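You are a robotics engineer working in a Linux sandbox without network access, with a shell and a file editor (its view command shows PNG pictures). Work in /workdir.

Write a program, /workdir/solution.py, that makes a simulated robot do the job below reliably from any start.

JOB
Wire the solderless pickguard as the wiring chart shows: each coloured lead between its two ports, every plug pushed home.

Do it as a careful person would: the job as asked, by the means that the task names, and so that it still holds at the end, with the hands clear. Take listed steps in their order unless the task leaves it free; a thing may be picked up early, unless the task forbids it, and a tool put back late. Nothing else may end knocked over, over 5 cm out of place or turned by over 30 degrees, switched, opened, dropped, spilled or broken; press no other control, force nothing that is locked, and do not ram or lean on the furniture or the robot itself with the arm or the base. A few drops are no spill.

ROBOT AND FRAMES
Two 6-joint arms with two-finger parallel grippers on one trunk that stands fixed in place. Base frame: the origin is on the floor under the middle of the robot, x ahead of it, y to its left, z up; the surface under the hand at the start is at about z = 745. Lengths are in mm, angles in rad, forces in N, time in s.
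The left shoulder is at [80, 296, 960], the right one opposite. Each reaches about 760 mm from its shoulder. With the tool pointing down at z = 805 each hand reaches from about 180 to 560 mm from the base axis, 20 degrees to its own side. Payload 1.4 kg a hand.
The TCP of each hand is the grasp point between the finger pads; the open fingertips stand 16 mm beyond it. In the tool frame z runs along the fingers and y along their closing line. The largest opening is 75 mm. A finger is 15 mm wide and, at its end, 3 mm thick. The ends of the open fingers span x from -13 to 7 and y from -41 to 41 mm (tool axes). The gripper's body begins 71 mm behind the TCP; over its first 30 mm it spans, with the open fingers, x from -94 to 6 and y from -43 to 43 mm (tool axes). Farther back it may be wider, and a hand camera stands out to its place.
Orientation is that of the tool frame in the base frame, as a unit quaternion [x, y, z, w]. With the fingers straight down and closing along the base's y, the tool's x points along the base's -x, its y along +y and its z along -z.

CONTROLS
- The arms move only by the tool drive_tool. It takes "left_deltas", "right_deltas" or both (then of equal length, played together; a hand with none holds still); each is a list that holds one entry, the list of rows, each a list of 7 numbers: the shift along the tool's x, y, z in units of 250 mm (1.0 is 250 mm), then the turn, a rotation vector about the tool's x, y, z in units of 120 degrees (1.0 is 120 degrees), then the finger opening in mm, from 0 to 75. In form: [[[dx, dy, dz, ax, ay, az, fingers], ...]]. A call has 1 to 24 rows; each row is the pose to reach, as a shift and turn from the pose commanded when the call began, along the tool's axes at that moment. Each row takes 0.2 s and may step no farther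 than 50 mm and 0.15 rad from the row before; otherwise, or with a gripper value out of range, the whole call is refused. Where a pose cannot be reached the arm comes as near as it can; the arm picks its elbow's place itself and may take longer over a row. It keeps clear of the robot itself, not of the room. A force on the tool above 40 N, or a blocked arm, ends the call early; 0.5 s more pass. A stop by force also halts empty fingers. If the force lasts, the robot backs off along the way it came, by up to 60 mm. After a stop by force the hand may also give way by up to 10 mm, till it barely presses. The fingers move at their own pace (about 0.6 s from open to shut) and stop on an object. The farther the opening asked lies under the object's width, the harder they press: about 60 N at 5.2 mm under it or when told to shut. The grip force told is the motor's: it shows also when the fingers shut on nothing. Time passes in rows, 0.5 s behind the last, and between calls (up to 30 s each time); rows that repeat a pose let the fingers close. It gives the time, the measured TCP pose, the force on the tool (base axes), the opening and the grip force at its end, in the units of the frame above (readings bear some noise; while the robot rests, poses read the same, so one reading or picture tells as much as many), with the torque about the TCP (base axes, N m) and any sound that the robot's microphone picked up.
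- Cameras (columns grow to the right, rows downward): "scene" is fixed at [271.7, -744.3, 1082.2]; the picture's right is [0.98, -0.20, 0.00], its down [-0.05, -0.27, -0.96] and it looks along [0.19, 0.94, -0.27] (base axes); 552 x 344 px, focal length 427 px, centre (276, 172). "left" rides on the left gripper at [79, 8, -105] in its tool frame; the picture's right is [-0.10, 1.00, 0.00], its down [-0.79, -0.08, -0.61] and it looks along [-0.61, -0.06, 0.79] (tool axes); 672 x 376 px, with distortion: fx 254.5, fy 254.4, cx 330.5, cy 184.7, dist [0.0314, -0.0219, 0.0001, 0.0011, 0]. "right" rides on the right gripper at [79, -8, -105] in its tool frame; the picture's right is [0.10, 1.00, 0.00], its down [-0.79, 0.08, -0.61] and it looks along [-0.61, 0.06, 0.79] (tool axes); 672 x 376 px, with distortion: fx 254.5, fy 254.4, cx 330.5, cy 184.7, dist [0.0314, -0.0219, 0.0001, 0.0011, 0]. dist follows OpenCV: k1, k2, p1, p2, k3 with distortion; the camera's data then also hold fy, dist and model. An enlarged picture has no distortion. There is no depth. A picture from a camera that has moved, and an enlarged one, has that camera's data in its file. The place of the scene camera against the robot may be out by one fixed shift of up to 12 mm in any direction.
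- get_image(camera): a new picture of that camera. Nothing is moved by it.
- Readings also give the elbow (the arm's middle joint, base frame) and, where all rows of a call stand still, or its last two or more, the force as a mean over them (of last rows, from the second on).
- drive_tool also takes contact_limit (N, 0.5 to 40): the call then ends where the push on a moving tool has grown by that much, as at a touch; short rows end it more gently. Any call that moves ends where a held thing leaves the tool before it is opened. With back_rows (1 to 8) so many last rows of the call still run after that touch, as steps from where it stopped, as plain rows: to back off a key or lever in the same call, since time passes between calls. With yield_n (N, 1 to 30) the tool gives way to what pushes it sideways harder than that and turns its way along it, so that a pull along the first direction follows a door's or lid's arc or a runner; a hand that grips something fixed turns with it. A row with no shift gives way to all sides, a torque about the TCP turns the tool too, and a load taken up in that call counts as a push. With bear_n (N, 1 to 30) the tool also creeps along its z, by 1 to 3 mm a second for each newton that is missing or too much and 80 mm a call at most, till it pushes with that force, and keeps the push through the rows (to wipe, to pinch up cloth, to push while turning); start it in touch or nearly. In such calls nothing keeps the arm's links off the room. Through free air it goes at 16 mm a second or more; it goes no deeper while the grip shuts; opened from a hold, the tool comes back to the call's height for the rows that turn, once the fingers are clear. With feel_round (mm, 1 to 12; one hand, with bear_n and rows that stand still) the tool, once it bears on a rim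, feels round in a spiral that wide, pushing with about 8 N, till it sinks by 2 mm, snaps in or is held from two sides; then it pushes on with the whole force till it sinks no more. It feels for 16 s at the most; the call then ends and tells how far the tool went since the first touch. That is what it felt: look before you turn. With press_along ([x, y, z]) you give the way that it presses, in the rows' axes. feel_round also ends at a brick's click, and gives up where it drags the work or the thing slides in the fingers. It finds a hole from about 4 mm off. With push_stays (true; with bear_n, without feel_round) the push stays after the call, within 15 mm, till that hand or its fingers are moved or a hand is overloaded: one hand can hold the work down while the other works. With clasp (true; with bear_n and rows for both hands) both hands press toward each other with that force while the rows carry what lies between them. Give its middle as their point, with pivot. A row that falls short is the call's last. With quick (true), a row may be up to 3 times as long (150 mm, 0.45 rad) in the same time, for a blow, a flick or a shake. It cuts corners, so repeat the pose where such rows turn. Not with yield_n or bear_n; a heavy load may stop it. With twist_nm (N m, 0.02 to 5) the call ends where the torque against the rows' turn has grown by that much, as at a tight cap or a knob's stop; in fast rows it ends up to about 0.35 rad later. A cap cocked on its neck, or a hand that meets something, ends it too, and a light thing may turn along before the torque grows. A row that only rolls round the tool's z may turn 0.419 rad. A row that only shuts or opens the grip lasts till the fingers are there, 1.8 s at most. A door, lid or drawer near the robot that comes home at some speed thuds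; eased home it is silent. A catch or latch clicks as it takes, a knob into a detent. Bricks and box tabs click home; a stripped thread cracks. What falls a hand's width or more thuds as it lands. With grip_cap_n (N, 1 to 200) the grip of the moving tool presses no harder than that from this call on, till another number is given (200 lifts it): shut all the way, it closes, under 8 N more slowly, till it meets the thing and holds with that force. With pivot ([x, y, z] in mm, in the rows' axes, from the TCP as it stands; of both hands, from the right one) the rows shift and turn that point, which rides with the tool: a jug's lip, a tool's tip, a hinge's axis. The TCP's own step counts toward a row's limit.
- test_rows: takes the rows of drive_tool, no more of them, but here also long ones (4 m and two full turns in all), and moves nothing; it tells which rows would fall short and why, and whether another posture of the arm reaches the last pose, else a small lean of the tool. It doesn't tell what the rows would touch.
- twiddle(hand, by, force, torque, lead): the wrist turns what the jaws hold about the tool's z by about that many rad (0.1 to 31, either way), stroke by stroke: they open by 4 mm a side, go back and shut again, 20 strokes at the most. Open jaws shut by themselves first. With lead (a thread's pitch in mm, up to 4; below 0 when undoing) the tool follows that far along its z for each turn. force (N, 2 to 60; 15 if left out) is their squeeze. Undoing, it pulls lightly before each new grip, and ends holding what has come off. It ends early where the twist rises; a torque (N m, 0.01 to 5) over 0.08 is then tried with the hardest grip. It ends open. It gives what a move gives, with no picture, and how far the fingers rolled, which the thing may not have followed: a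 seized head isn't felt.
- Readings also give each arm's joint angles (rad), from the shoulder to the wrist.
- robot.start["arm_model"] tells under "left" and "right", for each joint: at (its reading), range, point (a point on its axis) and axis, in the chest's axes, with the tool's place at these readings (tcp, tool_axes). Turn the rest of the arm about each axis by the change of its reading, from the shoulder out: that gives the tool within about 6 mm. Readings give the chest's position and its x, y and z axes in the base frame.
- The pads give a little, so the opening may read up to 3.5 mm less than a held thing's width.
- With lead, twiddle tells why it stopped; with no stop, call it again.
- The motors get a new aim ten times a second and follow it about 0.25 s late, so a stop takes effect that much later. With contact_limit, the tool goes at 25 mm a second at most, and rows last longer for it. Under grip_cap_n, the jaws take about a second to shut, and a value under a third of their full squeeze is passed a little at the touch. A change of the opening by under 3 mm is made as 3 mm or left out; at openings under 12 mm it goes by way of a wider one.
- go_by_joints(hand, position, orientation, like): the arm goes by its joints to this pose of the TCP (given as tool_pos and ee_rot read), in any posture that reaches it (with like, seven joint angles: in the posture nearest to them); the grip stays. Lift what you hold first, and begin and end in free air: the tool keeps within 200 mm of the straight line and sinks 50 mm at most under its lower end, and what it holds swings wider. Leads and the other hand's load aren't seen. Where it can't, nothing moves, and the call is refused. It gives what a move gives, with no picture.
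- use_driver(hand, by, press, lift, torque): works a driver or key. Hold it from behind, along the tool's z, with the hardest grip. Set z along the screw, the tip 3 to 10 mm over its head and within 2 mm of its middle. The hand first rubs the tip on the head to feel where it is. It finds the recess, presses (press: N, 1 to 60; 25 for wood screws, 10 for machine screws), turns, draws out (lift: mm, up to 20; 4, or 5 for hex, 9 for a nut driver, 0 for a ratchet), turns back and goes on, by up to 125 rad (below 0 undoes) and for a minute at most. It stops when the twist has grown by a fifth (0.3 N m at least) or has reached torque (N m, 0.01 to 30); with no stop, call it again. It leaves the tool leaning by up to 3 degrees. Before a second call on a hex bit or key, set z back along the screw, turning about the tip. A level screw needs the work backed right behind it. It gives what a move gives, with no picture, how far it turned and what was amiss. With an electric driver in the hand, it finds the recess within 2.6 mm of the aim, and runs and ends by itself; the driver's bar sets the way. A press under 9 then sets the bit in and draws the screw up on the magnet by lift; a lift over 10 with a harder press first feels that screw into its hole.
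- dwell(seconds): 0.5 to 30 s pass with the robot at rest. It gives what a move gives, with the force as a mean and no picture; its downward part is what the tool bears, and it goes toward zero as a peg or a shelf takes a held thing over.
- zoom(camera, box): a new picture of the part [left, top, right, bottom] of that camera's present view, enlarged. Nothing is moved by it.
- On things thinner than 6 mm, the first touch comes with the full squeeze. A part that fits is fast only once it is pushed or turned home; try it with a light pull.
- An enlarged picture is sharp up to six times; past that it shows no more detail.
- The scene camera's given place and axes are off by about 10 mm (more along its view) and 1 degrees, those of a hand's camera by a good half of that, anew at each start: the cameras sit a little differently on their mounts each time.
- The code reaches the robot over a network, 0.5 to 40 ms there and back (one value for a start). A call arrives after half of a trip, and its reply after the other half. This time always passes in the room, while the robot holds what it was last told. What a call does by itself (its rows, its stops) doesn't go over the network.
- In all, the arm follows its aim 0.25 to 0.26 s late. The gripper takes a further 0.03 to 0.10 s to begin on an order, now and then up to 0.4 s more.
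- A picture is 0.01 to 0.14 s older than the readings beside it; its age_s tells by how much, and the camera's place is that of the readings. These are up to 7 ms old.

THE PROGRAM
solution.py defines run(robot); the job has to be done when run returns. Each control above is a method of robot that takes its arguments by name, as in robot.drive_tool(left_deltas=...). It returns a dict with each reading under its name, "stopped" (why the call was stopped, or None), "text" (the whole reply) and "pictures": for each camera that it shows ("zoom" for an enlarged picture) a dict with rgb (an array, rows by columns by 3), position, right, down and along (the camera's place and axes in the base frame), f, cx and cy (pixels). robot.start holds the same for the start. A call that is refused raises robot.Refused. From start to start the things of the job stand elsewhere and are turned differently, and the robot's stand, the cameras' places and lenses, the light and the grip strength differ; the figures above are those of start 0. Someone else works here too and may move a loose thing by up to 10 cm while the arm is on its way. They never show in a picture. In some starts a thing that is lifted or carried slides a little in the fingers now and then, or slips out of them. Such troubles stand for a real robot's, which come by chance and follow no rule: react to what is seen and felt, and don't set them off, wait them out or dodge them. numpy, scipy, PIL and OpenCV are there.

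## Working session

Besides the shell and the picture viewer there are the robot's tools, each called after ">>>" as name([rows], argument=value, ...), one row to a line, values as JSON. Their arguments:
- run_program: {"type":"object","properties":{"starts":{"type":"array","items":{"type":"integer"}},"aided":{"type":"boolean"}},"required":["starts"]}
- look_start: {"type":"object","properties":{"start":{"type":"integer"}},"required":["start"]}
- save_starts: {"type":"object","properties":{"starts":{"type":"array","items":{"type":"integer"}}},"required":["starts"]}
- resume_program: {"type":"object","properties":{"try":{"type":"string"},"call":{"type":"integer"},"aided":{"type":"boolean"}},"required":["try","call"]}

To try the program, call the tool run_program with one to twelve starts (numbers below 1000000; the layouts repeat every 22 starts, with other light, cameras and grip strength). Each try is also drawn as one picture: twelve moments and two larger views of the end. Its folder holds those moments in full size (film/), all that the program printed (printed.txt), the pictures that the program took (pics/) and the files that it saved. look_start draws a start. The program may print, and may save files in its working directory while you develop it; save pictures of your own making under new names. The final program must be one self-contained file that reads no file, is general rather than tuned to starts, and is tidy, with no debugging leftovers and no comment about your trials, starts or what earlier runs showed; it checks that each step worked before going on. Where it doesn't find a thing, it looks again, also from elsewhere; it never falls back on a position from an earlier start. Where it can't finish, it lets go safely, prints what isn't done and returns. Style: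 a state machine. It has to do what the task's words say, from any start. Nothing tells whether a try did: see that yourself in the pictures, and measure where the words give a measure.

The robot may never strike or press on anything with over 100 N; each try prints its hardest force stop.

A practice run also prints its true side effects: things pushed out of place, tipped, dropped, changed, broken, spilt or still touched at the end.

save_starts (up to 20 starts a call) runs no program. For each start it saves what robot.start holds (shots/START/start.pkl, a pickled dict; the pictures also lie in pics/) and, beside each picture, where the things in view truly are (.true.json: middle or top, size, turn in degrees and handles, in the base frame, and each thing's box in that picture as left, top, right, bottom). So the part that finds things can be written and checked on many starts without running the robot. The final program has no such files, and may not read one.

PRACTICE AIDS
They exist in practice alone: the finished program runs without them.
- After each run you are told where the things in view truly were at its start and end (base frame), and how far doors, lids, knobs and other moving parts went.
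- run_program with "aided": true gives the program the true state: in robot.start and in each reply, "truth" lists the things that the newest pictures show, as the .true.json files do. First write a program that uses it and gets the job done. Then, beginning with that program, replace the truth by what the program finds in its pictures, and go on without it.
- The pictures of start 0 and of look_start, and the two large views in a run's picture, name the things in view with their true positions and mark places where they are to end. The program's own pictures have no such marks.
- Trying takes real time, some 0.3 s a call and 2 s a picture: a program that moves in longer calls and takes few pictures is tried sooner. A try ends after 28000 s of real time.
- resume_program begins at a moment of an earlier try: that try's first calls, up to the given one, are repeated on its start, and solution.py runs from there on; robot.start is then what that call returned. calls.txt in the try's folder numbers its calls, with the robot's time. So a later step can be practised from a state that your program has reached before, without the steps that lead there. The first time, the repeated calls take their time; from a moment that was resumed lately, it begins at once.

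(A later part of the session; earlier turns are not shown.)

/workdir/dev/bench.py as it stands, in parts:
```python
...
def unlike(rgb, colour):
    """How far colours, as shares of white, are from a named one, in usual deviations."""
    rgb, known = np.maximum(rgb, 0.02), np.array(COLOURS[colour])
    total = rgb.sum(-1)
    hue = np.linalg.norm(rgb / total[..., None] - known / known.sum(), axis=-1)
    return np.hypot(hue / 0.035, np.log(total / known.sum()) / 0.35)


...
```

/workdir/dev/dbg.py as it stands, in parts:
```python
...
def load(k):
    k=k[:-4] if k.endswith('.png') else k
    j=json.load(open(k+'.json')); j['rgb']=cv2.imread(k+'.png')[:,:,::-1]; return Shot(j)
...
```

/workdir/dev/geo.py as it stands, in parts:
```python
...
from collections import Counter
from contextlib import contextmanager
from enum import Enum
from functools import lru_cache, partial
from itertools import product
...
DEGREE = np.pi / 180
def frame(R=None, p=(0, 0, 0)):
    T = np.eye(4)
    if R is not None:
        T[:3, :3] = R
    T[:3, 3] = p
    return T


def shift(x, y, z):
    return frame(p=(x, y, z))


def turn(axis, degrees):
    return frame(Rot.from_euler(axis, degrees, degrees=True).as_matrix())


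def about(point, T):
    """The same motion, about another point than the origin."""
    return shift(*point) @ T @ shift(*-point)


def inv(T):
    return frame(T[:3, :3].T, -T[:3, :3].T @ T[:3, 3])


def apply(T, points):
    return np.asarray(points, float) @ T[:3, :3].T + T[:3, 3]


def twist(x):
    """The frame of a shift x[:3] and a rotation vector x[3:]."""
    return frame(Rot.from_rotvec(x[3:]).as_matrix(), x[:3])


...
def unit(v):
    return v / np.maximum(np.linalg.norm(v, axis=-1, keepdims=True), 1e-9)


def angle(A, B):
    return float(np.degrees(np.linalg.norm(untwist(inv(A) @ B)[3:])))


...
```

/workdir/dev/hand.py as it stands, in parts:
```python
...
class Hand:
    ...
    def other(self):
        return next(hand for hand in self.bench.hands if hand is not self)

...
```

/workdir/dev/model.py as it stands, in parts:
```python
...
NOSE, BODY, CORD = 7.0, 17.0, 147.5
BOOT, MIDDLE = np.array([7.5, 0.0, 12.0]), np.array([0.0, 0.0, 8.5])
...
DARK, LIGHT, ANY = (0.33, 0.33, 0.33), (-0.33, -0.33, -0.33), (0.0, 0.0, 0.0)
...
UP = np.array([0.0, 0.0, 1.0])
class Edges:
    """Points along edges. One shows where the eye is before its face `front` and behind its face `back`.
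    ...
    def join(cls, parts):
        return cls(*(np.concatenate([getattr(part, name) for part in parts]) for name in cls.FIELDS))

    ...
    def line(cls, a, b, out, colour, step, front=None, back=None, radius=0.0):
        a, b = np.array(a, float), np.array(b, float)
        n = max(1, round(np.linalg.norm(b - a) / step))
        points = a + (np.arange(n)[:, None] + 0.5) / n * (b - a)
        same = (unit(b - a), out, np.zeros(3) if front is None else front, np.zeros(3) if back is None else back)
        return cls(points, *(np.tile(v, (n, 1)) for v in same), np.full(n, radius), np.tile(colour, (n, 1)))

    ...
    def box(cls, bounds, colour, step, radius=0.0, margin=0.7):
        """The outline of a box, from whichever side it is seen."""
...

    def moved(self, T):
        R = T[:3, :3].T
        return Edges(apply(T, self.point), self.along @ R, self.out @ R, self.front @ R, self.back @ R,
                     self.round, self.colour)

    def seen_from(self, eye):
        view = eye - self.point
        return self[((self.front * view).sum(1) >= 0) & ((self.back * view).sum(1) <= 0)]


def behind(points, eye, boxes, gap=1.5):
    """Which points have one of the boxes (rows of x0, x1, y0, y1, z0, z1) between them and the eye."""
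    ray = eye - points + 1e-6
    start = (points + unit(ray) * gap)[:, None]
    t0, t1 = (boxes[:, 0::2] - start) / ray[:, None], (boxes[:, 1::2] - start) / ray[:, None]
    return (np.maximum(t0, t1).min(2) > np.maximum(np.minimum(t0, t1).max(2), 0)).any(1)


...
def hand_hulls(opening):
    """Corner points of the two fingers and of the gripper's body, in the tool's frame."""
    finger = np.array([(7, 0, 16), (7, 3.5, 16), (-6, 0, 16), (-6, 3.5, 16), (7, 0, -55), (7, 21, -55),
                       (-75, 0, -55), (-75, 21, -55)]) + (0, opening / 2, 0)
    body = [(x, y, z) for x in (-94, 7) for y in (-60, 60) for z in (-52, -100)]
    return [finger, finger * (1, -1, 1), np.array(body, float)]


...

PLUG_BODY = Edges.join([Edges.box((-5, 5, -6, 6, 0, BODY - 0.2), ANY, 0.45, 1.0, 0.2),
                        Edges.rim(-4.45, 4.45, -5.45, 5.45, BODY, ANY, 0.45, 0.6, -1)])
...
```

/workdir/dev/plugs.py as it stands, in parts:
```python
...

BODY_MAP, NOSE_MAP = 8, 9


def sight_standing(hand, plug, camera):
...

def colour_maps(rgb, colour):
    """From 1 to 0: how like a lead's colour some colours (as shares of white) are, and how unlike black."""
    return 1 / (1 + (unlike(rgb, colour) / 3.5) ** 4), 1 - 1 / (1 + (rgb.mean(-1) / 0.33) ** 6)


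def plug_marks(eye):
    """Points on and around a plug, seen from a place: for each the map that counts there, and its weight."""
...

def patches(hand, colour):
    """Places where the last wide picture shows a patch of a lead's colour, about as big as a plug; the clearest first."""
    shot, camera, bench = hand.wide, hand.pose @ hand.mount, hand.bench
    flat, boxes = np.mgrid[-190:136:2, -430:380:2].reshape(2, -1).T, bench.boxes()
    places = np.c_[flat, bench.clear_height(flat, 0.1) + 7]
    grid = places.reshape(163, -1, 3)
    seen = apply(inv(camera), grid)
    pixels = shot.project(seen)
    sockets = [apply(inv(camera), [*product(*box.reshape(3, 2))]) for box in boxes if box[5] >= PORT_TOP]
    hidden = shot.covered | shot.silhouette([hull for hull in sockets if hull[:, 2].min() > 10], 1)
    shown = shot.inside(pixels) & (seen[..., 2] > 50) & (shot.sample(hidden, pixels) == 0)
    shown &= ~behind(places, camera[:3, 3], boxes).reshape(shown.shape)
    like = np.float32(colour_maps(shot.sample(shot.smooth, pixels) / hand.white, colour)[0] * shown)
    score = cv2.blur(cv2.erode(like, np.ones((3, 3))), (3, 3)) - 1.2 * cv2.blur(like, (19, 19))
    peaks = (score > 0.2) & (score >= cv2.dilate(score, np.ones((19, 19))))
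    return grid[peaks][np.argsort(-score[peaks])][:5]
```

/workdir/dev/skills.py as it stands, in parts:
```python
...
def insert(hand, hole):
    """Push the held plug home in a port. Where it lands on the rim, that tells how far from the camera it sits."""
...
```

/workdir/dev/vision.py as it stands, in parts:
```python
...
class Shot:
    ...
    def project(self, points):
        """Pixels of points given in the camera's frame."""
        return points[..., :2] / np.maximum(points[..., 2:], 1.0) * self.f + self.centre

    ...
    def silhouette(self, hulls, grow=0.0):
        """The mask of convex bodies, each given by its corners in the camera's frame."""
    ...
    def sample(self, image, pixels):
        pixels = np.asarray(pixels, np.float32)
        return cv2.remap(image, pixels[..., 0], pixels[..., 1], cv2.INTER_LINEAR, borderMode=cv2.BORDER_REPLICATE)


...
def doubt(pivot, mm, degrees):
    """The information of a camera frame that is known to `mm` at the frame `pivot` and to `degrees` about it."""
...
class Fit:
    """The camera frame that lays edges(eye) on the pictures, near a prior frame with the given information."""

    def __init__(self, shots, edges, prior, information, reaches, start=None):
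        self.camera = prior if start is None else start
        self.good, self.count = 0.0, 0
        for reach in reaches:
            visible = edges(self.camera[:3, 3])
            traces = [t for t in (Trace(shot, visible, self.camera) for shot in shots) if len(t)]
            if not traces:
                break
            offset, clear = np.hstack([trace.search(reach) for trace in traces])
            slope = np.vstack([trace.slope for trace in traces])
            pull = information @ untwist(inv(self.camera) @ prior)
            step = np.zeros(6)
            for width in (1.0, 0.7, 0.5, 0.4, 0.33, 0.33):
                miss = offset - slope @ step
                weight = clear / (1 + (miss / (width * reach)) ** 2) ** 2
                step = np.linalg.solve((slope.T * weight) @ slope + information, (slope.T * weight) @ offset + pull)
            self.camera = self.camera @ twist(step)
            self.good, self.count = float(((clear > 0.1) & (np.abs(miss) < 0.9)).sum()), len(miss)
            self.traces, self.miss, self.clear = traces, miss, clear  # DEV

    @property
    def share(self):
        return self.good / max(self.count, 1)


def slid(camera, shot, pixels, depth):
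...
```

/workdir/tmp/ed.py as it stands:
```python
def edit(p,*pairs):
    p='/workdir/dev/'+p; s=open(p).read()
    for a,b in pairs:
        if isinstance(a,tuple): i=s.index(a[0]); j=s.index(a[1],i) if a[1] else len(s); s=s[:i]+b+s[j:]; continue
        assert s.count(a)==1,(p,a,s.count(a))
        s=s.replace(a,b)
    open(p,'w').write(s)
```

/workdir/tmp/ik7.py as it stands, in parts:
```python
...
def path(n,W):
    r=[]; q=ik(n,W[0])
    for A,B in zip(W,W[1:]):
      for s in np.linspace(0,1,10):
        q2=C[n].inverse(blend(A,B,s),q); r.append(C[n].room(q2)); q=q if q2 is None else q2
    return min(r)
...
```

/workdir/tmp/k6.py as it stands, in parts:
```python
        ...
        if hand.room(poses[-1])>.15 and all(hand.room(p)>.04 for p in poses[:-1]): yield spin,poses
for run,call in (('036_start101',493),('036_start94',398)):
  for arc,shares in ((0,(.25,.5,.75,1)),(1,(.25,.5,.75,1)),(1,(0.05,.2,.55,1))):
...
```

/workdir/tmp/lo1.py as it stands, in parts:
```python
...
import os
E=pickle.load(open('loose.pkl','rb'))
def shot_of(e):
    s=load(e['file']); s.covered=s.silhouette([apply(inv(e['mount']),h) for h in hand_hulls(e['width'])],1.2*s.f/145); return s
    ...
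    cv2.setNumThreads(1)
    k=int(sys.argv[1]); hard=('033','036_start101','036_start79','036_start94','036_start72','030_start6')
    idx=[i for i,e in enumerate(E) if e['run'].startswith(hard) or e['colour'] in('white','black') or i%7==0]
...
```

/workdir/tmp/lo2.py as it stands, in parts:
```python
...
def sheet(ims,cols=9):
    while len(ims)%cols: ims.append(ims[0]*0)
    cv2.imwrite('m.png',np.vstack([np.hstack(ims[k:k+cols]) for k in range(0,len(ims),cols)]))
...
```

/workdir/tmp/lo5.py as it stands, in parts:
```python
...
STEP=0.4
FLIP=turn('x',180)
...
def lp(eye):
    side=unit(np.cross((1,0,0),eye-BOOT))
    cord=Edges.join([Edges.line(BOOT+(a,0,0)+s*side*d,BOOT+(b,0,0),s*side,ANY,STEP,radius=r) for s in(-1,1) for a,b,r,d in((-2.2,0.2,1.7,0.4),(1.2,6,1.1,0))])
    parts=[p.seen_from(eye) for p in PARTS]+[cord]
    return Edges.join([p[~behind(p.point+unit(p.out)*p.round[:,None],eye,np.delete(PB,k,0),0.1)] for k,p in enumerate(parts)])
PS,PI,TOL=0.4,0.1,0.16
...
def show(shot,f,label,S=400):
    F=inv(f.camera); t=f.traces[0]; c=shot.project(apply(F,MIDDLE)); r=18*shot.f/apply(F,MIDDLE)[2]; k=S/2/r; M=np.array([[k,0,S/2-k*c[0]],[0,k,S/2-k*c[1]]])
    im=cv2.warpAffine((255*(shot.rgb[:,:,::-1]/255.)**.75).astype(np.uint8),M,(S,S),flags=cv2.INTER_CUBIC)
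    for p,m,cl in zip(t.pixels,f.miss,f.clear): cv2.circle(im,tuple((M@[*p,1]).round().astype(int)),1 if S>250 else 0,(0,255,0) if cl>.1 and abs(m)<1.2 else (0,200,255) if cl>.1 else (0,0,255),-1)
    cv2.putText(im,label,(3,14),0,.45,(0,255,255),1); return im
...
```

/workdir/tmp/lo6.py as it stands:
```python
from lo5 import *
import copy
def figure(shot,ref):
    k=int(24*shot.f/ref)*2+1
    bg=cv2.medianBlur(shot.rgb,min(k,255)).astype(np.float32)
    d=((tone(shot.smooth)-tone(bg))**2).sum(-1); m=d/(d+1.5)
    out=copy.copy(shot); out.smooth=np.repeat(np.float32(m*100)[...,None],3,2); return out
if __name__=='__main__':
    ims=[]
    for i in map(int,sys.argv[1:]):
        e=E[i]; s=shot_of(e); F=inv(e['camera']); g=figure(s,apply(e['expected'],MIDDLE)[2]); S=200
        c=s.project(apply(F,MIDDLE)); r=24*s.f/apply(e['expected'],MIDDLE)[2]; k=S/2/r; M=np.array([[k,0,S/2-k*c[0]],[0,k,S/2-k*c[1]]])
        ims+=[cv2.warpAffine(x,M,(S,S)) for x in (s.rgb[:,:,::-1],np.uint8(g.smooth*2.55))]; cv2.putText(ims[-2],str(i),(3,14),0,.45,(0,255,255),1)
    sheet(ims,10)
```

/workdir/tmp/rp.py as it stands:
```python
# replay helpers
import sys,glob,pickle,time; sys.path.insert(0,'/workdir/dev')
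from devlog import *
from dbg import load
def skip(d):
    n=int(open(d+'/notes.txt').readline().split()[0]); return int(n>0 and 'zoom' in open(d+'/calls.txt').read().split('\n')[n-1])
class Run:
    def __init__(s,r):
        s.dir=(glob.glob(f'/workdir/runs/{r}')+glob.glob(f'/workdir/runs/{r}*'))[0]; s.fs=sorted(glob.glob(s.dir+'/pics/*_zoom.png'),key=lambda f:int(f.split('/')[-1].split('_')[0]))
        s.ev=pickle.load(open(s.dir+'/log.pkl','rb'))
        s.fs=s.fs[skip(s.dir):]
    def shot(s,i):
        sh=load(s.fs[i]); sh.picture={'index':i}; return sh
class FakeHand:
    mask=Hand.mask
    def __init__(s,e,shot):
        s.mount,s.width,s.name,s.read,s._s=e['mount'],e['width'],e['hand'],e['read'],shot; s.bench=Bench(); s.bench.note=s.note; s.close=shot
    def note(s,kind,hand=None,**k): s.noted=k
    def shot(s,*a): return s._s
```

View /workdir/tmp/m.png

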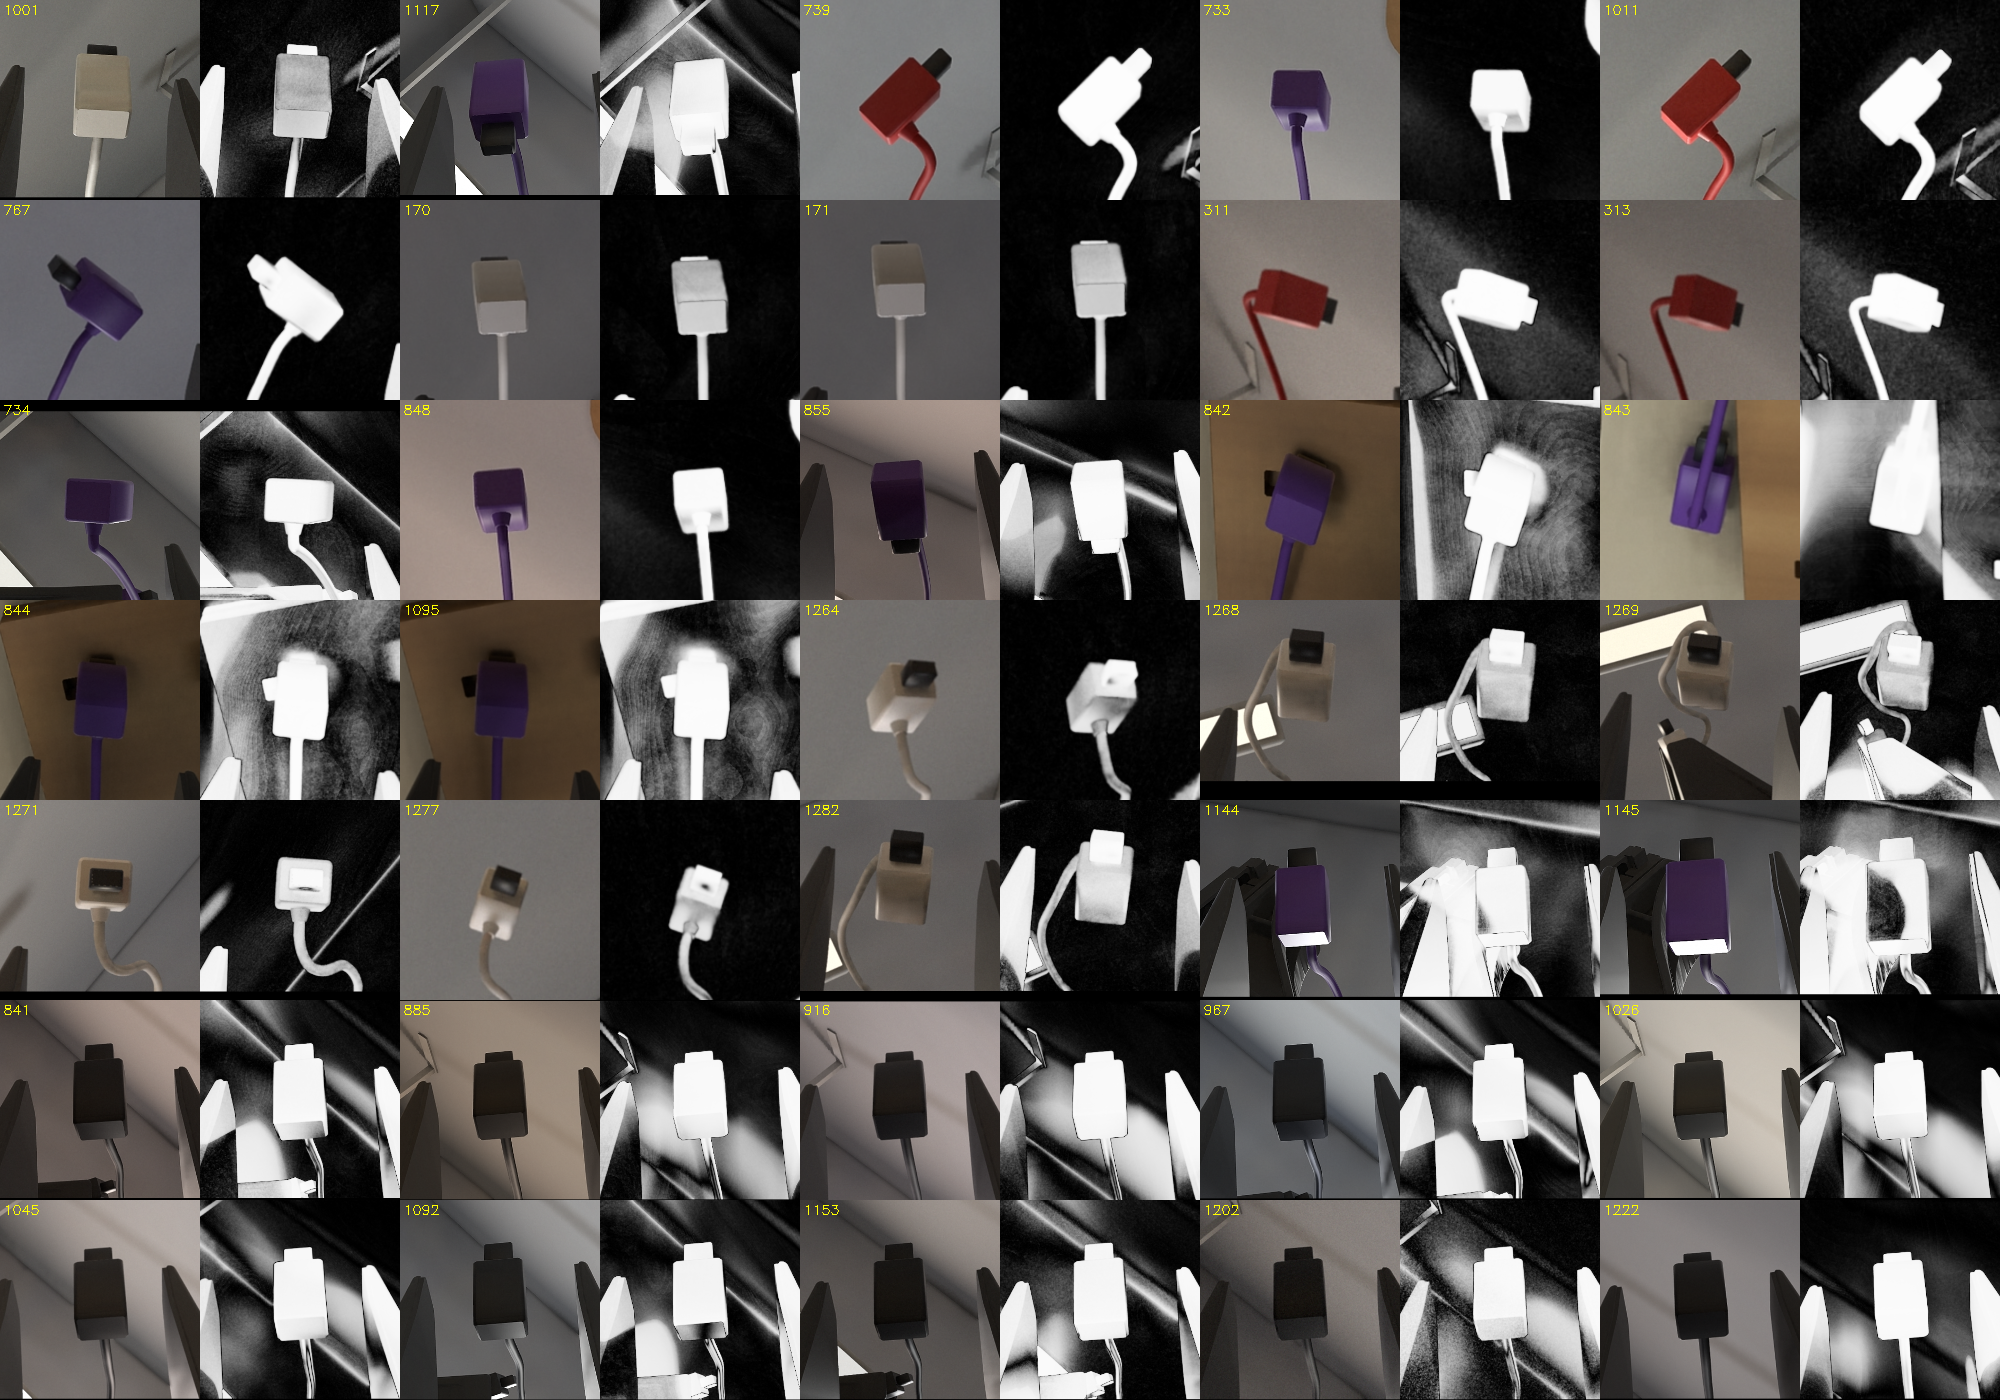

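```bash
cd /workdir/tmp; cat > lo7.py <<'EOF'
from lo6 import *
import lo5
def outline(eye):
    e=lp(eye); e=e[e.round>0]; e.colour[:]=LIGHT; return e
def fl2(shot,fig,white,colour,start,ref,mode):
    mm=shot.f/start[2,3]; info=doubt(start@shift(*MIDDLE),12,10); cam=inv(start)
    if mode==0: cam=Fit([fig],outline,inv(start),info,np.ceil(mm*np.array((3,2.2,1.5,1)))).camera; reaches=np.geomspace(max(3,.7*mm),2,4).round()
    else: reaches=np.geomspace(max(4,(2.4,.9)[mode-1]*mm),2,7).round()
    fit=Fit([shot],lp,inv(start),info,reaches,cam); fit.mode=mode
    if not fit.count: fit.merit=fit.edge=fit.col=fit.fig=-1; return fit
    t=fit.traces[0]; e=t.edges; length=np.linalg.norm(shot.project(e.point+STEP*e.along)-shot.project(e.point),axis=1)*ref/shot.f
    hit=np.minimum(1,fit.clear*3)/(1+(fit.miss/max(.9,TOL*shot.f/ref))**4); v=unit(e.point)
    w=np.where(e.round>0,1,np.clip(np.minimum(-(e.front*v).sum(1),(e.back*v).sum(1))/.15,0,1))
    fit.edge=((hit-np.where(e.round>0,PS,PI))*length*w).sum()/50
    ins,out=(shot.sample(fig.smooth,(t.pixels+t.normal*k*mm)[None])[0,:,0]/100 for k in(-1,1))
    fit.fig=((ins-out)*length*(e.round>0)).sum()/50
    marks,kinds,weights=plug_marks(fit.camera[:3,3])
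    body,nose=colour_maps(shot.sample(shot.smooth,shot.project(apply(inv(fit.camera),marks))[None])[0]/white,colour)
    fit.col=weights@np.where(kinds==BODY_MAP,body,nose); fit.merit=fit.edge+fit.col+.5*fit.fig
    return fit
def search(e,starts,rounds=3):
    shot=shot_of(e); ref=apply(e['expected'],MIDDLE)[2]; fig=figure(shot,ref); f=lambda s,m: fl2(shot,fig,e['white'],e['colour'],s,ref,m)
    fits=[f(s,m) for s in starts for m in(0,1)]; rng=np.random.default_rng(0)
    def top(n):
        u=[]
        for x in sorted(fits,key=lambda x:-x.merit):
            if all(angle(x.camera,y.camera)>8 for y in u): u.append(x)
            if len(u)==n: break
        return [inv(x.camera) for x in u]
    for k in range(rounds):
        if k==1: fits+=[f(b@about(MIDDLE,turn('z',y)@turn('x',fp)),0) for b in top(2) for y in(0,90,180,270) for fp in(0,180)]
        for b in top(3):
            for j in range(6):
                m=apply(b,MIDDLE); fits.append(f(shift(*(m*rng.normal(0,.05)+rng.normal(0,.7,3)))@b@about(MIDDLE,frame(Rot.from_rotvec(rng.normal(0,.14,3)).as_matrix())),j%3))
    return shot,fits
if __name__=='__main__':
    R=pickle.load(open('reg.pkl','rb')); ims=[]
    for i in map(int,sys.argv[1:]):
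        t=time.time(); shot,fits=search(E[i],[x[0] for x in R[i][:10]]); f=max(fits,key=lambda x:x.merit)
        o=max((x for x in fits if angle(x.camera,f.camera)>25),key=lambda x:x.merit)
        ims.append(show(shot,f,f'{i} m{f.mode} {f.edge:.2f} {f.col:.2f} {f.fig:.2f} nx {o.merit-f.merit:.2f} {angle(o.camera,f.camera):.0f} dz {(inv(f.camera)-inv(E[i]["camera"]))[2,3]:.0f}',330))
    print(time.time()-t); sheet(ims,6)
EOF
python lo7.py 1001 1117 739 733 1011 767 311 313 848 855 842 843 844 1264 1268 1269 1271 1277 1282 1144 1145 841 1092 1222
```

```text
1.9857220649719238
```

View /workdir/tmp/m.png

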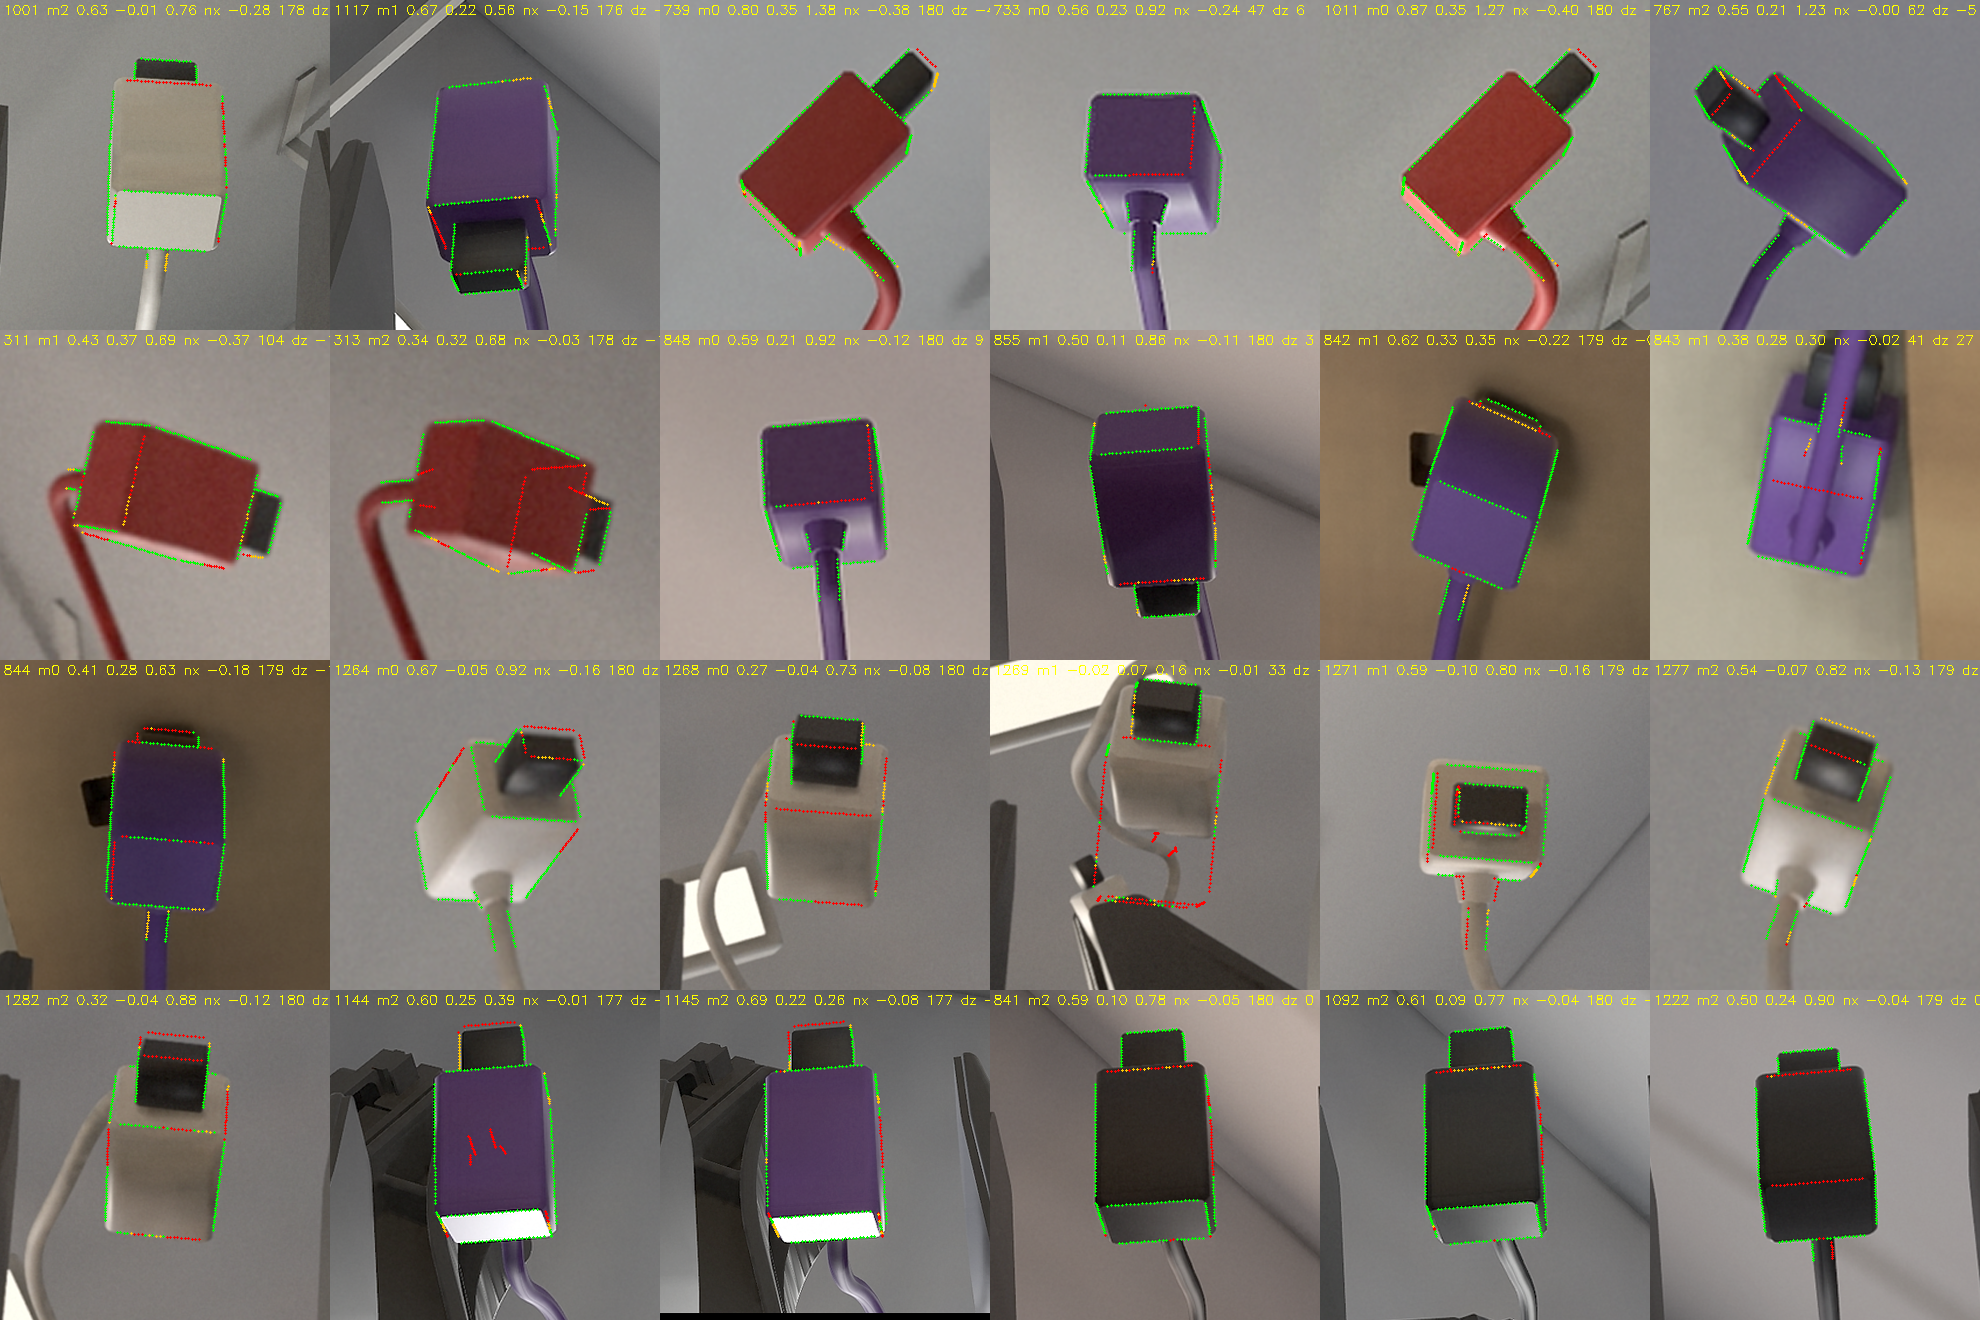

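```bash
cd /workdir/tmp; cat > lo8.py <<'EOF'
from lo7 import *
import lo5,lo7
R=pickle.load(open('reg.pkl','rb'))
idx=[1001,1117,739,733,1011,767,311,848,855,842,1264,1268,1271,1277,1282,1145,841,1092,735,734,737,170,305,1099,1116,1140,1141,1143,1266,1267]+[i for i in R if E[i]['run'][:3]=='033' and E[i]['merit']>1.05][::3]+[i for i in R if E[i]['run'][:3]=='036' and E[i]['colour'] not in('white','black','purple')][::5]
D=[]
for i in idx:
    shot,fits=search(E[i],[x[0] for x in R[i][:4]],2); f=max(fits,key=lambda x:x.merit)
    if f.edge>.3: D.append((i,inv(f.camera)))
pickle.dump(D,open('good.pkl','wb')); print(len(D))
EOF
cat > lo9.py <<'EOF'
from lo7 import *
import lo5,lo7
D=[(shot_of(E[i]),F) for i,F in pickle.load(open('good.pkl','rb'))]
P=dict(hx=5,hy=6,bot=0,rv=1,rh=1,top=16.8,tin=.55,bin=.4,nx=2,ny=3.5,nl=7,nr=.4,bz=12,br=1.7,cr=1.1)
def model(P):
    g=type('P',(),P); B=(-g.hx,g.hx,-g.hy,g.hy,g.bot,g.top); v,h=Edges.box(B,ANY,STEP,g.rv,.2),Edges.box(B,ANY,STEP,g.rh,1.2-g.rh)
    rim=lambda d,z: Edges.rim(d-g.hx,g.hx-d,d-g.hy,g.hy-d,z,ANY,STEP,.6,-1)
    parts=[Edges.join([v[abs(v.along[:,2])>.5],h[abs(h.along[:,2])<.5],rim(g.tin,17),rim(g.bin,-g.bot).moved(FLIP)]),
       Edges.join([Edges.box((-g.nx,g.nx,-g.ny,g.ny,-g.nl,g.bot+.2),ANY,STEP,g.nr,.5-g.nr),Edges.rim(.15-g.nx,g.nx-.15,.15-g.ny,g.ny-.15,g.nl,ANY,STEP,.3,-1).moved(FLIP)])]
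    PB=np.array([(-4.8,4.8,-5.8,5.8,g.bot,BODY),(-2,2,-3.5,3.5,-g.nl,g.bot),(5,12,-1.5,1.5,10.5,13.5)],float); BT=np.array([7.5,0,g.bz])
    def lp(eye):
        side=unit(np.cross((1,0,0),eye-BT))
        cord=Edges.join([Edges.line(BT+(a,0,0)+s*side*d,BT+(b,0,0),s*side,ANY,STEP,radius=r) for s in(-1,1) for a,b,r,d in((-2.2,0.2,g.br,0.4),(1.2,6,g.cr,0))])
        ps=[p.seen_from(eye) for p in parts]+[cord]
        return Edges.join([p[~behind(p.point+unit(p.out)*p.round[:,None],eye,np.delete(PB,k,0),0.1)] for k,p in enumerate(ps)])
    return lp
def score(P,update=False):
    lp=model(P); tot=0
    for k,(shot,F) in enumerate(D):
        mm=shot.f/F[2,3]; f=Fit([shot],lp,inv(F),doubt(F@shift(*MIDDLE),12,10),np.ceil((.9*mm,.5*mm,.3*mm)))
        e=f.traces[0].edges; L=np.linalg.norm(np.cross(e.along,unit(e.point)),axis=1)
        tot+=(L*np.minimum(1,f.clear*3)/(1+(f.miss/mm/.15)**2)).sum()/L.sum()
        if update: D[k]=shot,inv(f.camera)
    return tot/len(D)
best=score(P); print(best)
for step in(.3,.2,.1):
    for k in P:
        if k=='hy': continue
        for s in(step,-step):
            moved=False
            while True:
                Q=dict(P); Q[k]=round(Q[k]+s,2)
                if k in('rh','nr','rv') and Q[k]<.05: break
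                v=score(Q)
                if v<=best+.0005: break
                P,best,moved=Q,v,True
            if moved: break
    score(P,True); best=score(P); print(step,best,P,flush=True)
EOF
export OMP_NUM_THREADS=1; time python lo8.py; time python lo9.py
```

```text
63
0.7034877124097759
0.3 0.7841176050831593 {'hx': 5, 'hy': 6, 'bot': -0.6, 'rv': 1, 'rh': 1, 'top': 16.8, 'tin': 0.55, 'bin': 0.4, 'nx': 2, 'ny': 3.5, 'nl': 7, 'nr': 0.4, 'bz': 11.7, 'br': 1.7, 'cr': 1.4}
0.2 0.786533158142855 {'hx': 5, 'hy': 6, 'bot': -0.6, 'rv': 1, 'rh': 1, 'top': 16.8, 'tin': 0.55, 'bin': 0.6, 'nx': 2, 'ny': 3.5, 'nl': 7, 'nr': 0.4, 'bz': 11.7, 'br': 1.7, 'cr': 1.2}
0.1 0.794186373934955 {'hx': 5, 'hy': 6, 'bot': -0.6, 'rv': 1, 'rh': 1, 'top': 16.8, 'tin': 0.55, 'bin': 0.6, 'nx': 2, 'ny': 3.5, 'nl': 7, 'nr': 0.4, 'bz': 11.7, 'br': 1.8, 'cr': 1.3}
real	1m22.010s
user	1m20.082s
sys	0m0.361s

real	0m37.954s
user	0m37.114s
sys	0m0.276s
```

```bash
cd /workdir; cp -r dev old/dev_037pre; cd tmp; cat > e2.py <<'EOF'
import sys; sys.path.insert(0,'/workdir/tmp')
from ed import edit
s=open('/workdir/dev/model.py').read(); k=s.index('PLUG_BODY = ')
open('/workdir/dev/model.py','w').write(s[:k]+'''def plug_body(bottom):
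    return Edges.join([Edges.box((-5, 5, -6, 6, bottom, BODY - 0.2), ANY, STEP, 1.0, 0.2),
                       Edges.rim(-4.45, 4.45, -5.45, 5.45, BODY, ANY, STEP, 0.6, -1)])


def underside(x, y, z):
    return Edges.rim(-x, x, -y, y, -z, ANY, STEP, 0.4, -1).moved(turn("x", 180))


STEP = 0.45
STANDING_BODY = plug_body(0)
LOOSE_BODY = Edges.join([plug_body(-0.6), underside(4.4, 5.4, -0.6)])
LOOSE_NOSE = Edges.join([Edges.box((-2, 2, -3.5, 3.5, -NOSE, -0.4), ANY, STEP, 0.4, 0.1), underside(1.85, 3.35, -NOSE)])
PLUG_BOXES = np.array([(-4.8, 4.8, -5.8, 5.8, -0.6, BODY), (-2, 2, -3.5, 3.5, -NOSE, -0.6), (5, 12, -1.5, 1.5, 10.3, 13.3)])


def standing_plug(eye):
    """The edges that show of a plug whose nose is in a hole."""
    return STANDING_BODY.seen_from(eye)


def loose_plug(eye):
    """The edges that show of a free plug with the first piece of its cord. Those of its outline are round."""
    boot = BOOT - 0.3 * UP
    side = unit(np.cross((1, 0, 0), eye - boot))
    cord = Edges.join([Edges.line(boot + (a, 0, 0) + s * flare * side, boot + (b, 0, 0), s * side, ANY, STEP, radius=radius)
                       for s in (-1, 1) for a, b, radius, flare in ((-2.2, 0.2, 1.8, 0.4), (1.2, 6, 1.25, 0))])
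    return Edges.join([part[~behind(part.surface, eye, np.delete(PLUG_BOXES, k, 0), 0.1)]
                       for k, part in enumerate((LOOSE_BODY.seen_from(eye), LOOSE_NOSE.seen_from(eye), cord))])


def plug_outline(eye):
    """The outline of a free plug in a picture whose red shows the body and whose green the nose."""
    edges = loose_plug(eye)
    edges.colour = -np.eye(3)[(edges.point[:, 2] < 0) * 1]
    return edges[edges.round > 0]
''')
edit('model.py',('''    def moved(self, T):''','''    @property
    def surface(self):
        return self.point + unit(self.out) * self.round[:, None]

    def moved(self, T):'''))
edit('vision.py',('''        self.good, self.count = 0.0, 0
''','''        self.good, self.count, self.traces = 0.0, 0, []
'''),('''            self.traces, self.miss, self.clear = traces, miss, clear  # DEV''','''            self.traces, self.miss, self.clear = traces, miss, clear'''))
s=open('/workdir/dev/plugs.py').read(); a=s.index('def colour_maps'); b=s.index('def patches')
s=s[:a]+'''def likeness(rgb, colour):
    """From 1 to 0: how like a lead's colour some colours, as shares of white, are."""
    return 1 / (1 + (unlike(rgb, colour) / 3.5) ** 4)


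@lru_cache(None)
def plug_looks():
    """A free plug in many attitudes, seen along z: its turn, and for each of its features a place, a map and a weight."""
    looks = []
    for k in range(200):
        view = Rot.from_euler("YZ", (np.arccos(1 - (k + 0.5) / 100), 2.39996 * k)).as_matrix()
        edges = plug_outline(MIDDLE - 180 * view[2])
        across = np.cross(edges.along, view[2])
        length = np.linalg.norm(across, axis=1).cumsum()
        some = np.searchsorted(length, (np.arange(40) + 0.5) / 40 * length[-1])
        edges, across = edges[some], unit(across[some])
        outward = across * np.sign((across * edges.out).sum(1, keepdims=True))
        points = np.vstack([edges.point + outward * (edges.round[:, None] + mm) for mm in (0, -1.5, 1.5)]) - MIDDLE
        points /= 1 + points @ view[2][:, None] / 180
        parts, weights = 8 + edges.colour.argmin(1), np.float32(np.repeat((1, 0.6, -0.6), 40) * (length[-1] * STEP) ** 0.3)
        for roll in range(0, 360, 12):
            R = turn("z", roll)[:3, :3] @ view
            directions = np.round(np.arctan2(edges.along @ R[1], edges.along @ R[0]) / np.pi * 8).astype(int) % 8
            looks.append((R, points @ R[:2].T, np.r_[directions, parts, parts], weights))
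    return looks


class PlugSearch:
    """The search for a free plug in an enlarged picture, near a frame that it is expected to have before the camera.

    `parts` is a second picture. What stands out from the background, and has the lead's colour or is black, shows in its red
    or its green; its blue shows the lead's colour alone.
    """

    def __init__(self, shot, white, colour, expected, trust):
        self.shot, self.parts, self.expected, self.trust, self.fits = shot, copy(shot), expected, trust, []
        self.point = apply(expected, MIDDLE)
        self.pixels_per_mm = shot.f / self.point[2]
        background = cv2.medianBlur(shot.rgb, min(int(24 * self.pixels_per_mm) * 2 + 1, 255))
        change = np.log((shot.smooth + 12) / (background + 12.0))
        apart = (change.mean(2) / 0.2) ** 2 + change.var(2) / 0.042 ** 2
        body = likeness(shot.smooth / white, colour)
        nose = (1 - body * (colour != "black")) / (1 + ((shot.smooth / white).mean(2) / 0.33) ** 6)
        self.parts.smooth = np.float32(np.dstack([apart / (1 + apart), body, nose]) @ ((60, 60, 0), (40, 0, 100), (0, 40, 0)))

    def feature_maps(self, plane, half):
        """For each square mm of a plane before the camera: the edges in eight directions, the body and the nose."""
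        shot, grid = self.shot, np.mgrid[-half:half + 1, -half:half + 1, 0:1].reshape(3, 2 * half + 1, -1).T
        pixels = shot.project(apply(plane, grid))
        rgb, parts = (shot.sample(cv2.GaussianBlur(image, (0, 0), 0.4 * self.pixels_per_mm), pixels)
                      for image in (shot.smooth, self.parts.smooth))
        gx, gy = (cv2.Sobel(np.log(rgb + 12), -1, *d, ksize=1) for d in ((1, 0), (0, 1)))
        change = np.array([np.linalg.norm(gy * np.cos(a) - gx * np.sin(a), axis=2) for a in np.arange(8) * np.pi / 8])
        change = np.maximum(0, change - np.roll(change, 4, 0))
        maps = [*(cv2.GaussianBlur(c / (c + 0.15), (0, 0), 0.5) for c in change), parts[..., 0] / 100, parts[..., 1] / 100]
        return np.float32(maps) * (shot.inside(pixels) & (shot.sample(shot.covered, pixels) == 0))

    def guesses(self, reach, spread):
        """Frames that the plug may have, within `reach` mm and `spread` degrees of the expected one."""
        right, found, guesses = unit(np.cross((0, 1, 0), self.point)), [], []
        plane = frame(np.c_[right, np.cross(unit(self.point), right), unit(self.point)], self.point)
        windows = sliding_window_view(self.feature_maps(plane, reach + 25), (2 * reach + 1,) * 2, (1, 2))
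        attitude = (inv(plane) @ self.expected)[:3, :3]
        for R, places, kinds, weights in plug_looks():
            for scale in (0.88, 1.0, 1.14) if (R * attitude).sum() > 0.99 + 2 * np.cos(spread * DEGREE) else ():
                x, y = np.round(places.T * scale).astype(int) + 25
                score = np.tensordot(weights, windows[kinds, y, x], 1)
                found.append((score.max(), np.unravel_index(score.argmax(), score.shape), scale, R))
        for _, (row, column), scale, R in sorted(found, key=lambda item: -item[0])[:500]:
            plug = frame(plane[:3, :3] @ R, apply(plane, (column - reach, row - reach, 0)) / scale) @ shift(*-MIDDLE)
            if all(angle(plug, other) > 20 or np.linalg.norm((plug - other)[:2, 3]) > 8 for other in guesses):
                guesses.append(plug)
            if len(guesses) > spread / 5:
                break
        return guesses

    def fit(self, start, way=0):
        """Fit the plug from a guess of its frame: by its outline first (way 0), or by edges farther off (1) or near (2).

        The merit counts the length of the edges that are found, against those that are missing, and the outline's contrast.
        """
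        mm, prior = self.pixels_per_mm, inv(start)
        information = doubt(start @ shift(*MIDDLE), 12, 10)
        rough = Fit([self.parts], plug_outline, prior, information, () if way else np.ceil(np.array((3, 2.2, 1.5, 1)) * mm))
        reaches = np.geomspace(max(3, (0.7, 2.4, 0.9)[way] * mm), 2, 7 if way else 4).round()
        fit = Fit([self.shot], loose_plug, prior, information, reaches, rough.camera)
        if fit.count < 60:
            return
        trace, plug = fit.traces[0], inv(fit.camera)
        edges, view = trace.edges, unit(trace.edges.point)
        length = np.linalg.norm(np.cross(edges.along, view), axis=1) * STEP * self.point[2] / edges.point[:, 2] / 50
        found = np.minimum(1, 3 * fit.clear) / (1 + (fit.miss / max(0.9, 0.16 * mm)) ** 4)
        inside, outside = self.shot.sample(self.parts.smooth, [trace.pixels + s * mm * trace.normal for s in (-1, 1)]) / 100
        contrast = np.where(apply(fit.camera, edges.point)[:, 2] < 0, *(inside - outside).T[1::-1])
        facing = np.clip(np.minimum(-(edges.front * view).sum(1), (edges.back * view).sum(1)) / 0.15, 0, 1)
        fit.merit = length @ np.where(edges.round > 0, found - 0.4 + 0.7 * contrast, (found - 0.1) * facing)
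        fit.likeness = inside[:, 2].mean()
        fit.surprise = min(1, angle(plug, self.expected) / 60) + ((plug - self.expected)[2, 3] / 60) ** 2
        self.fits.append(fit)

    def best(self, number):
        """The best fits that differ from each other."""
        best = []
        for fit in sorted(self.fits, key=lambda fit: self.trust * fit.surprise - fit.merit):
            if len(best) < number and all(angle(fit.camera, other.camera) > 8 for other in best):
                best.append(fit)
        return best

    def run(self, reach, spread):
        """The best fit, or None. The body looks alike from several sides, so the best ones are also tried turned over."""
        guesses, dice = self.guesses(reach, spread), np.random.default_rng(0)
        guesses += [shift(*(apply(guess, MIDDLE) - self.point)) @ self.expected for guess in (self.expected, *guesses[:2])]
        for guess, way in product(guesses, (0, 1)):
            self.fit(guess, way)
        for fit, yaw, flip in product(self.best(2), (0, 90, 180, 270), (0, 180)):
            self.fit(inv(fit.camera) @ about(MIDDLE, turn("z", yaw) @ turn("x", flip)))
        for _ in range(3):
            for fit, way in product(self.best(3), (0, 1, 2) * 2):
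                jolt = about(MIDDLE, twist(dice.normal(0, (0.7, 0.7, 0.7, 0.14, 0.14, 0.14))))
                self.fit(shift(*(self.point * dice.normal(0, 0.05))) @ inv(fit.camera) @ jolt, way)
        return next(iter(self.best(1)), None)


def sight_loose(hand, colour, expected, reach, spread, trust):
    """The frame of a free plug, or None. It is searched within `reach` mm and `spread` degrees of an expected frame.

    `trust` is how much the expected attitude and distance count.
    """
    camera = hand.pose @ hand.mount
    expected = inv(camera) @ expected
    shot = hand.shot(apply(hand.mount @ expected, MIDDLE), np.clip(0.72 * expected[2, 3] / (reach + 14), 1.5, 5.5))
    best = PlugSearch(shot, hand.white, colour, expected, trust).run(reach, spread)
    best and hand.bench.note('loose', hand, fit=best, frame=camera @ inv(best.camera), expected=expected, merit=best.merit, colour=colour, white=hand.white, args=(reach, spread, trust))  # DEV
    return camera @ inv(best.camera) if best and best.merit > 0.4 and best.likeness > 0.2 else None


'''+s[b:]
s=s.replace("colour_maps(shot.sample(shot.smooth, pixels) / hand.white, colour)[0]","likeness(shot.sample(shot.smooth, pixels) / hand.white, colour)").replace("BODY_MAP, NOSE_MAP = 8, 9\n\n","")
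open('/workdir/dev/plugs.py','w').write(s)
edit('geo.py',('from contextlib import contextmanager\n','from contextlib import contextmanager\nfrom copy import copy\n'))
EOF
python e2.py; cat > lv.py <<'EOF'
# evaluate PlugSearch on logged sightings: lv.py k n out [idx..]
from rp import *
cv2.setNumThreads(1)
E=pickle.load(open('loose.pkl','rb'))
def shot_of(e):
    s=load(e['file']); s.covered=s.silhouette([apply(inv(e['mount']),h) for h in hand_hulls(e['width'])],1.2*s.f/145); return s
def one(i,trust=.03,spread=None):
    e=E[i]; s=PlugSearch(shot_of(e),e['white'],e['colour'],e['expected'],trust); f=s.run(e['args'][0],spread or e['args'][1]); return s,f
def show(shot,F,label,S=330):
    f=Fit([shot],loose_plug,inv(F),doubt(F@shift(*MIDDLE),.01,.01),(3,)); t=f.traces[0]; c=shot.project(apply(F,MIDDLE)); r=18*shot.f/apply(F,MIDDLE)[2]; k=S/2/r; M=np.array([[k,0,S/2-k*c[0]],[0,k,S/2-k*c[1]]])
    im=cv2.warpAffine((255*(shot.rgb[:,:,::-1]/255.)**.75).astype(np.uint8),M,(S,S),flags=cv2.INTER_CUBIC)
    for p,m,cl in zip(t.pixels,f.miss,f.clear): cv2.circle(im,tuple((M@[*p,1]).round().astype(int)),1,(0,255,0) if cl>.1 and abs(m)<1.2 else (0,200,255) if cl>.1 else (0,0,255),-1)
    for j,l in enumerate(label.split('\n')): cv2.putText(im,l,(3,14+15*j),0,.45,(0,255,255),1)
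    return im
def sheet(ims,cols):
    while len(ims)%cols: ims.append(ims[0]*0)
    cv2.imwrite('m.png',np.vstack([np.hstack(ims[k:k+cols]) for k in range(0,len(ims),cols)]))
if __name__=='__main__':
    if sys.argv[1]=='all':
        k=int(sys.argv[2]); hard=('033','036_start101','036_start79','036_start94','036_start72','030_start6')
        idx=[i for i,e in enumerate(E) if e['run'].startswith(hard) or e['colour']=='white' or e['run'].startswith(('036_start66','036_start70','031_start31')) or e['colour']=='black' and e['run'][:3]=='036']
        out={}
        for i in idx[k::2]:
            s,f=one(i); out[i]=[(inv(x.camera),x.merit,x.likeness,x.surprise) for x in s.best(12)]
        pickle.dump(out,open(f'new{k}.pkl','wb'))
    else:
        ims=[]
        for i in map(int,sys.argv[1:]):
            t=time.time(); s,f=one(i,spread=180); o=max((x for x in s.fits if angle(x.camera,f.camera)>25),key=lambda x:x.merit)
            ims.append(show(s.shot,inv(f.camera),f'{i} {f.merit:.2f} like {f.likeness:.2f} nx {o.merit-f.merit:.2f} {angle(o.camera,f.camera):.0f} dz {(inv(f.camera)-inv(E[i]["camera"]))[2,3]:.0f}'))
        print(time.time()-t); sheet(ims,6)
EOF
OMP_NUM_THREADS=1 python lv.py 1001 1117 739 733 1011 767 311 313 848 855 842 843 844 1264 1268 1269 1271 1277 1282 1144 1145 841 728 748
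```

```text
2.992849111557007
```

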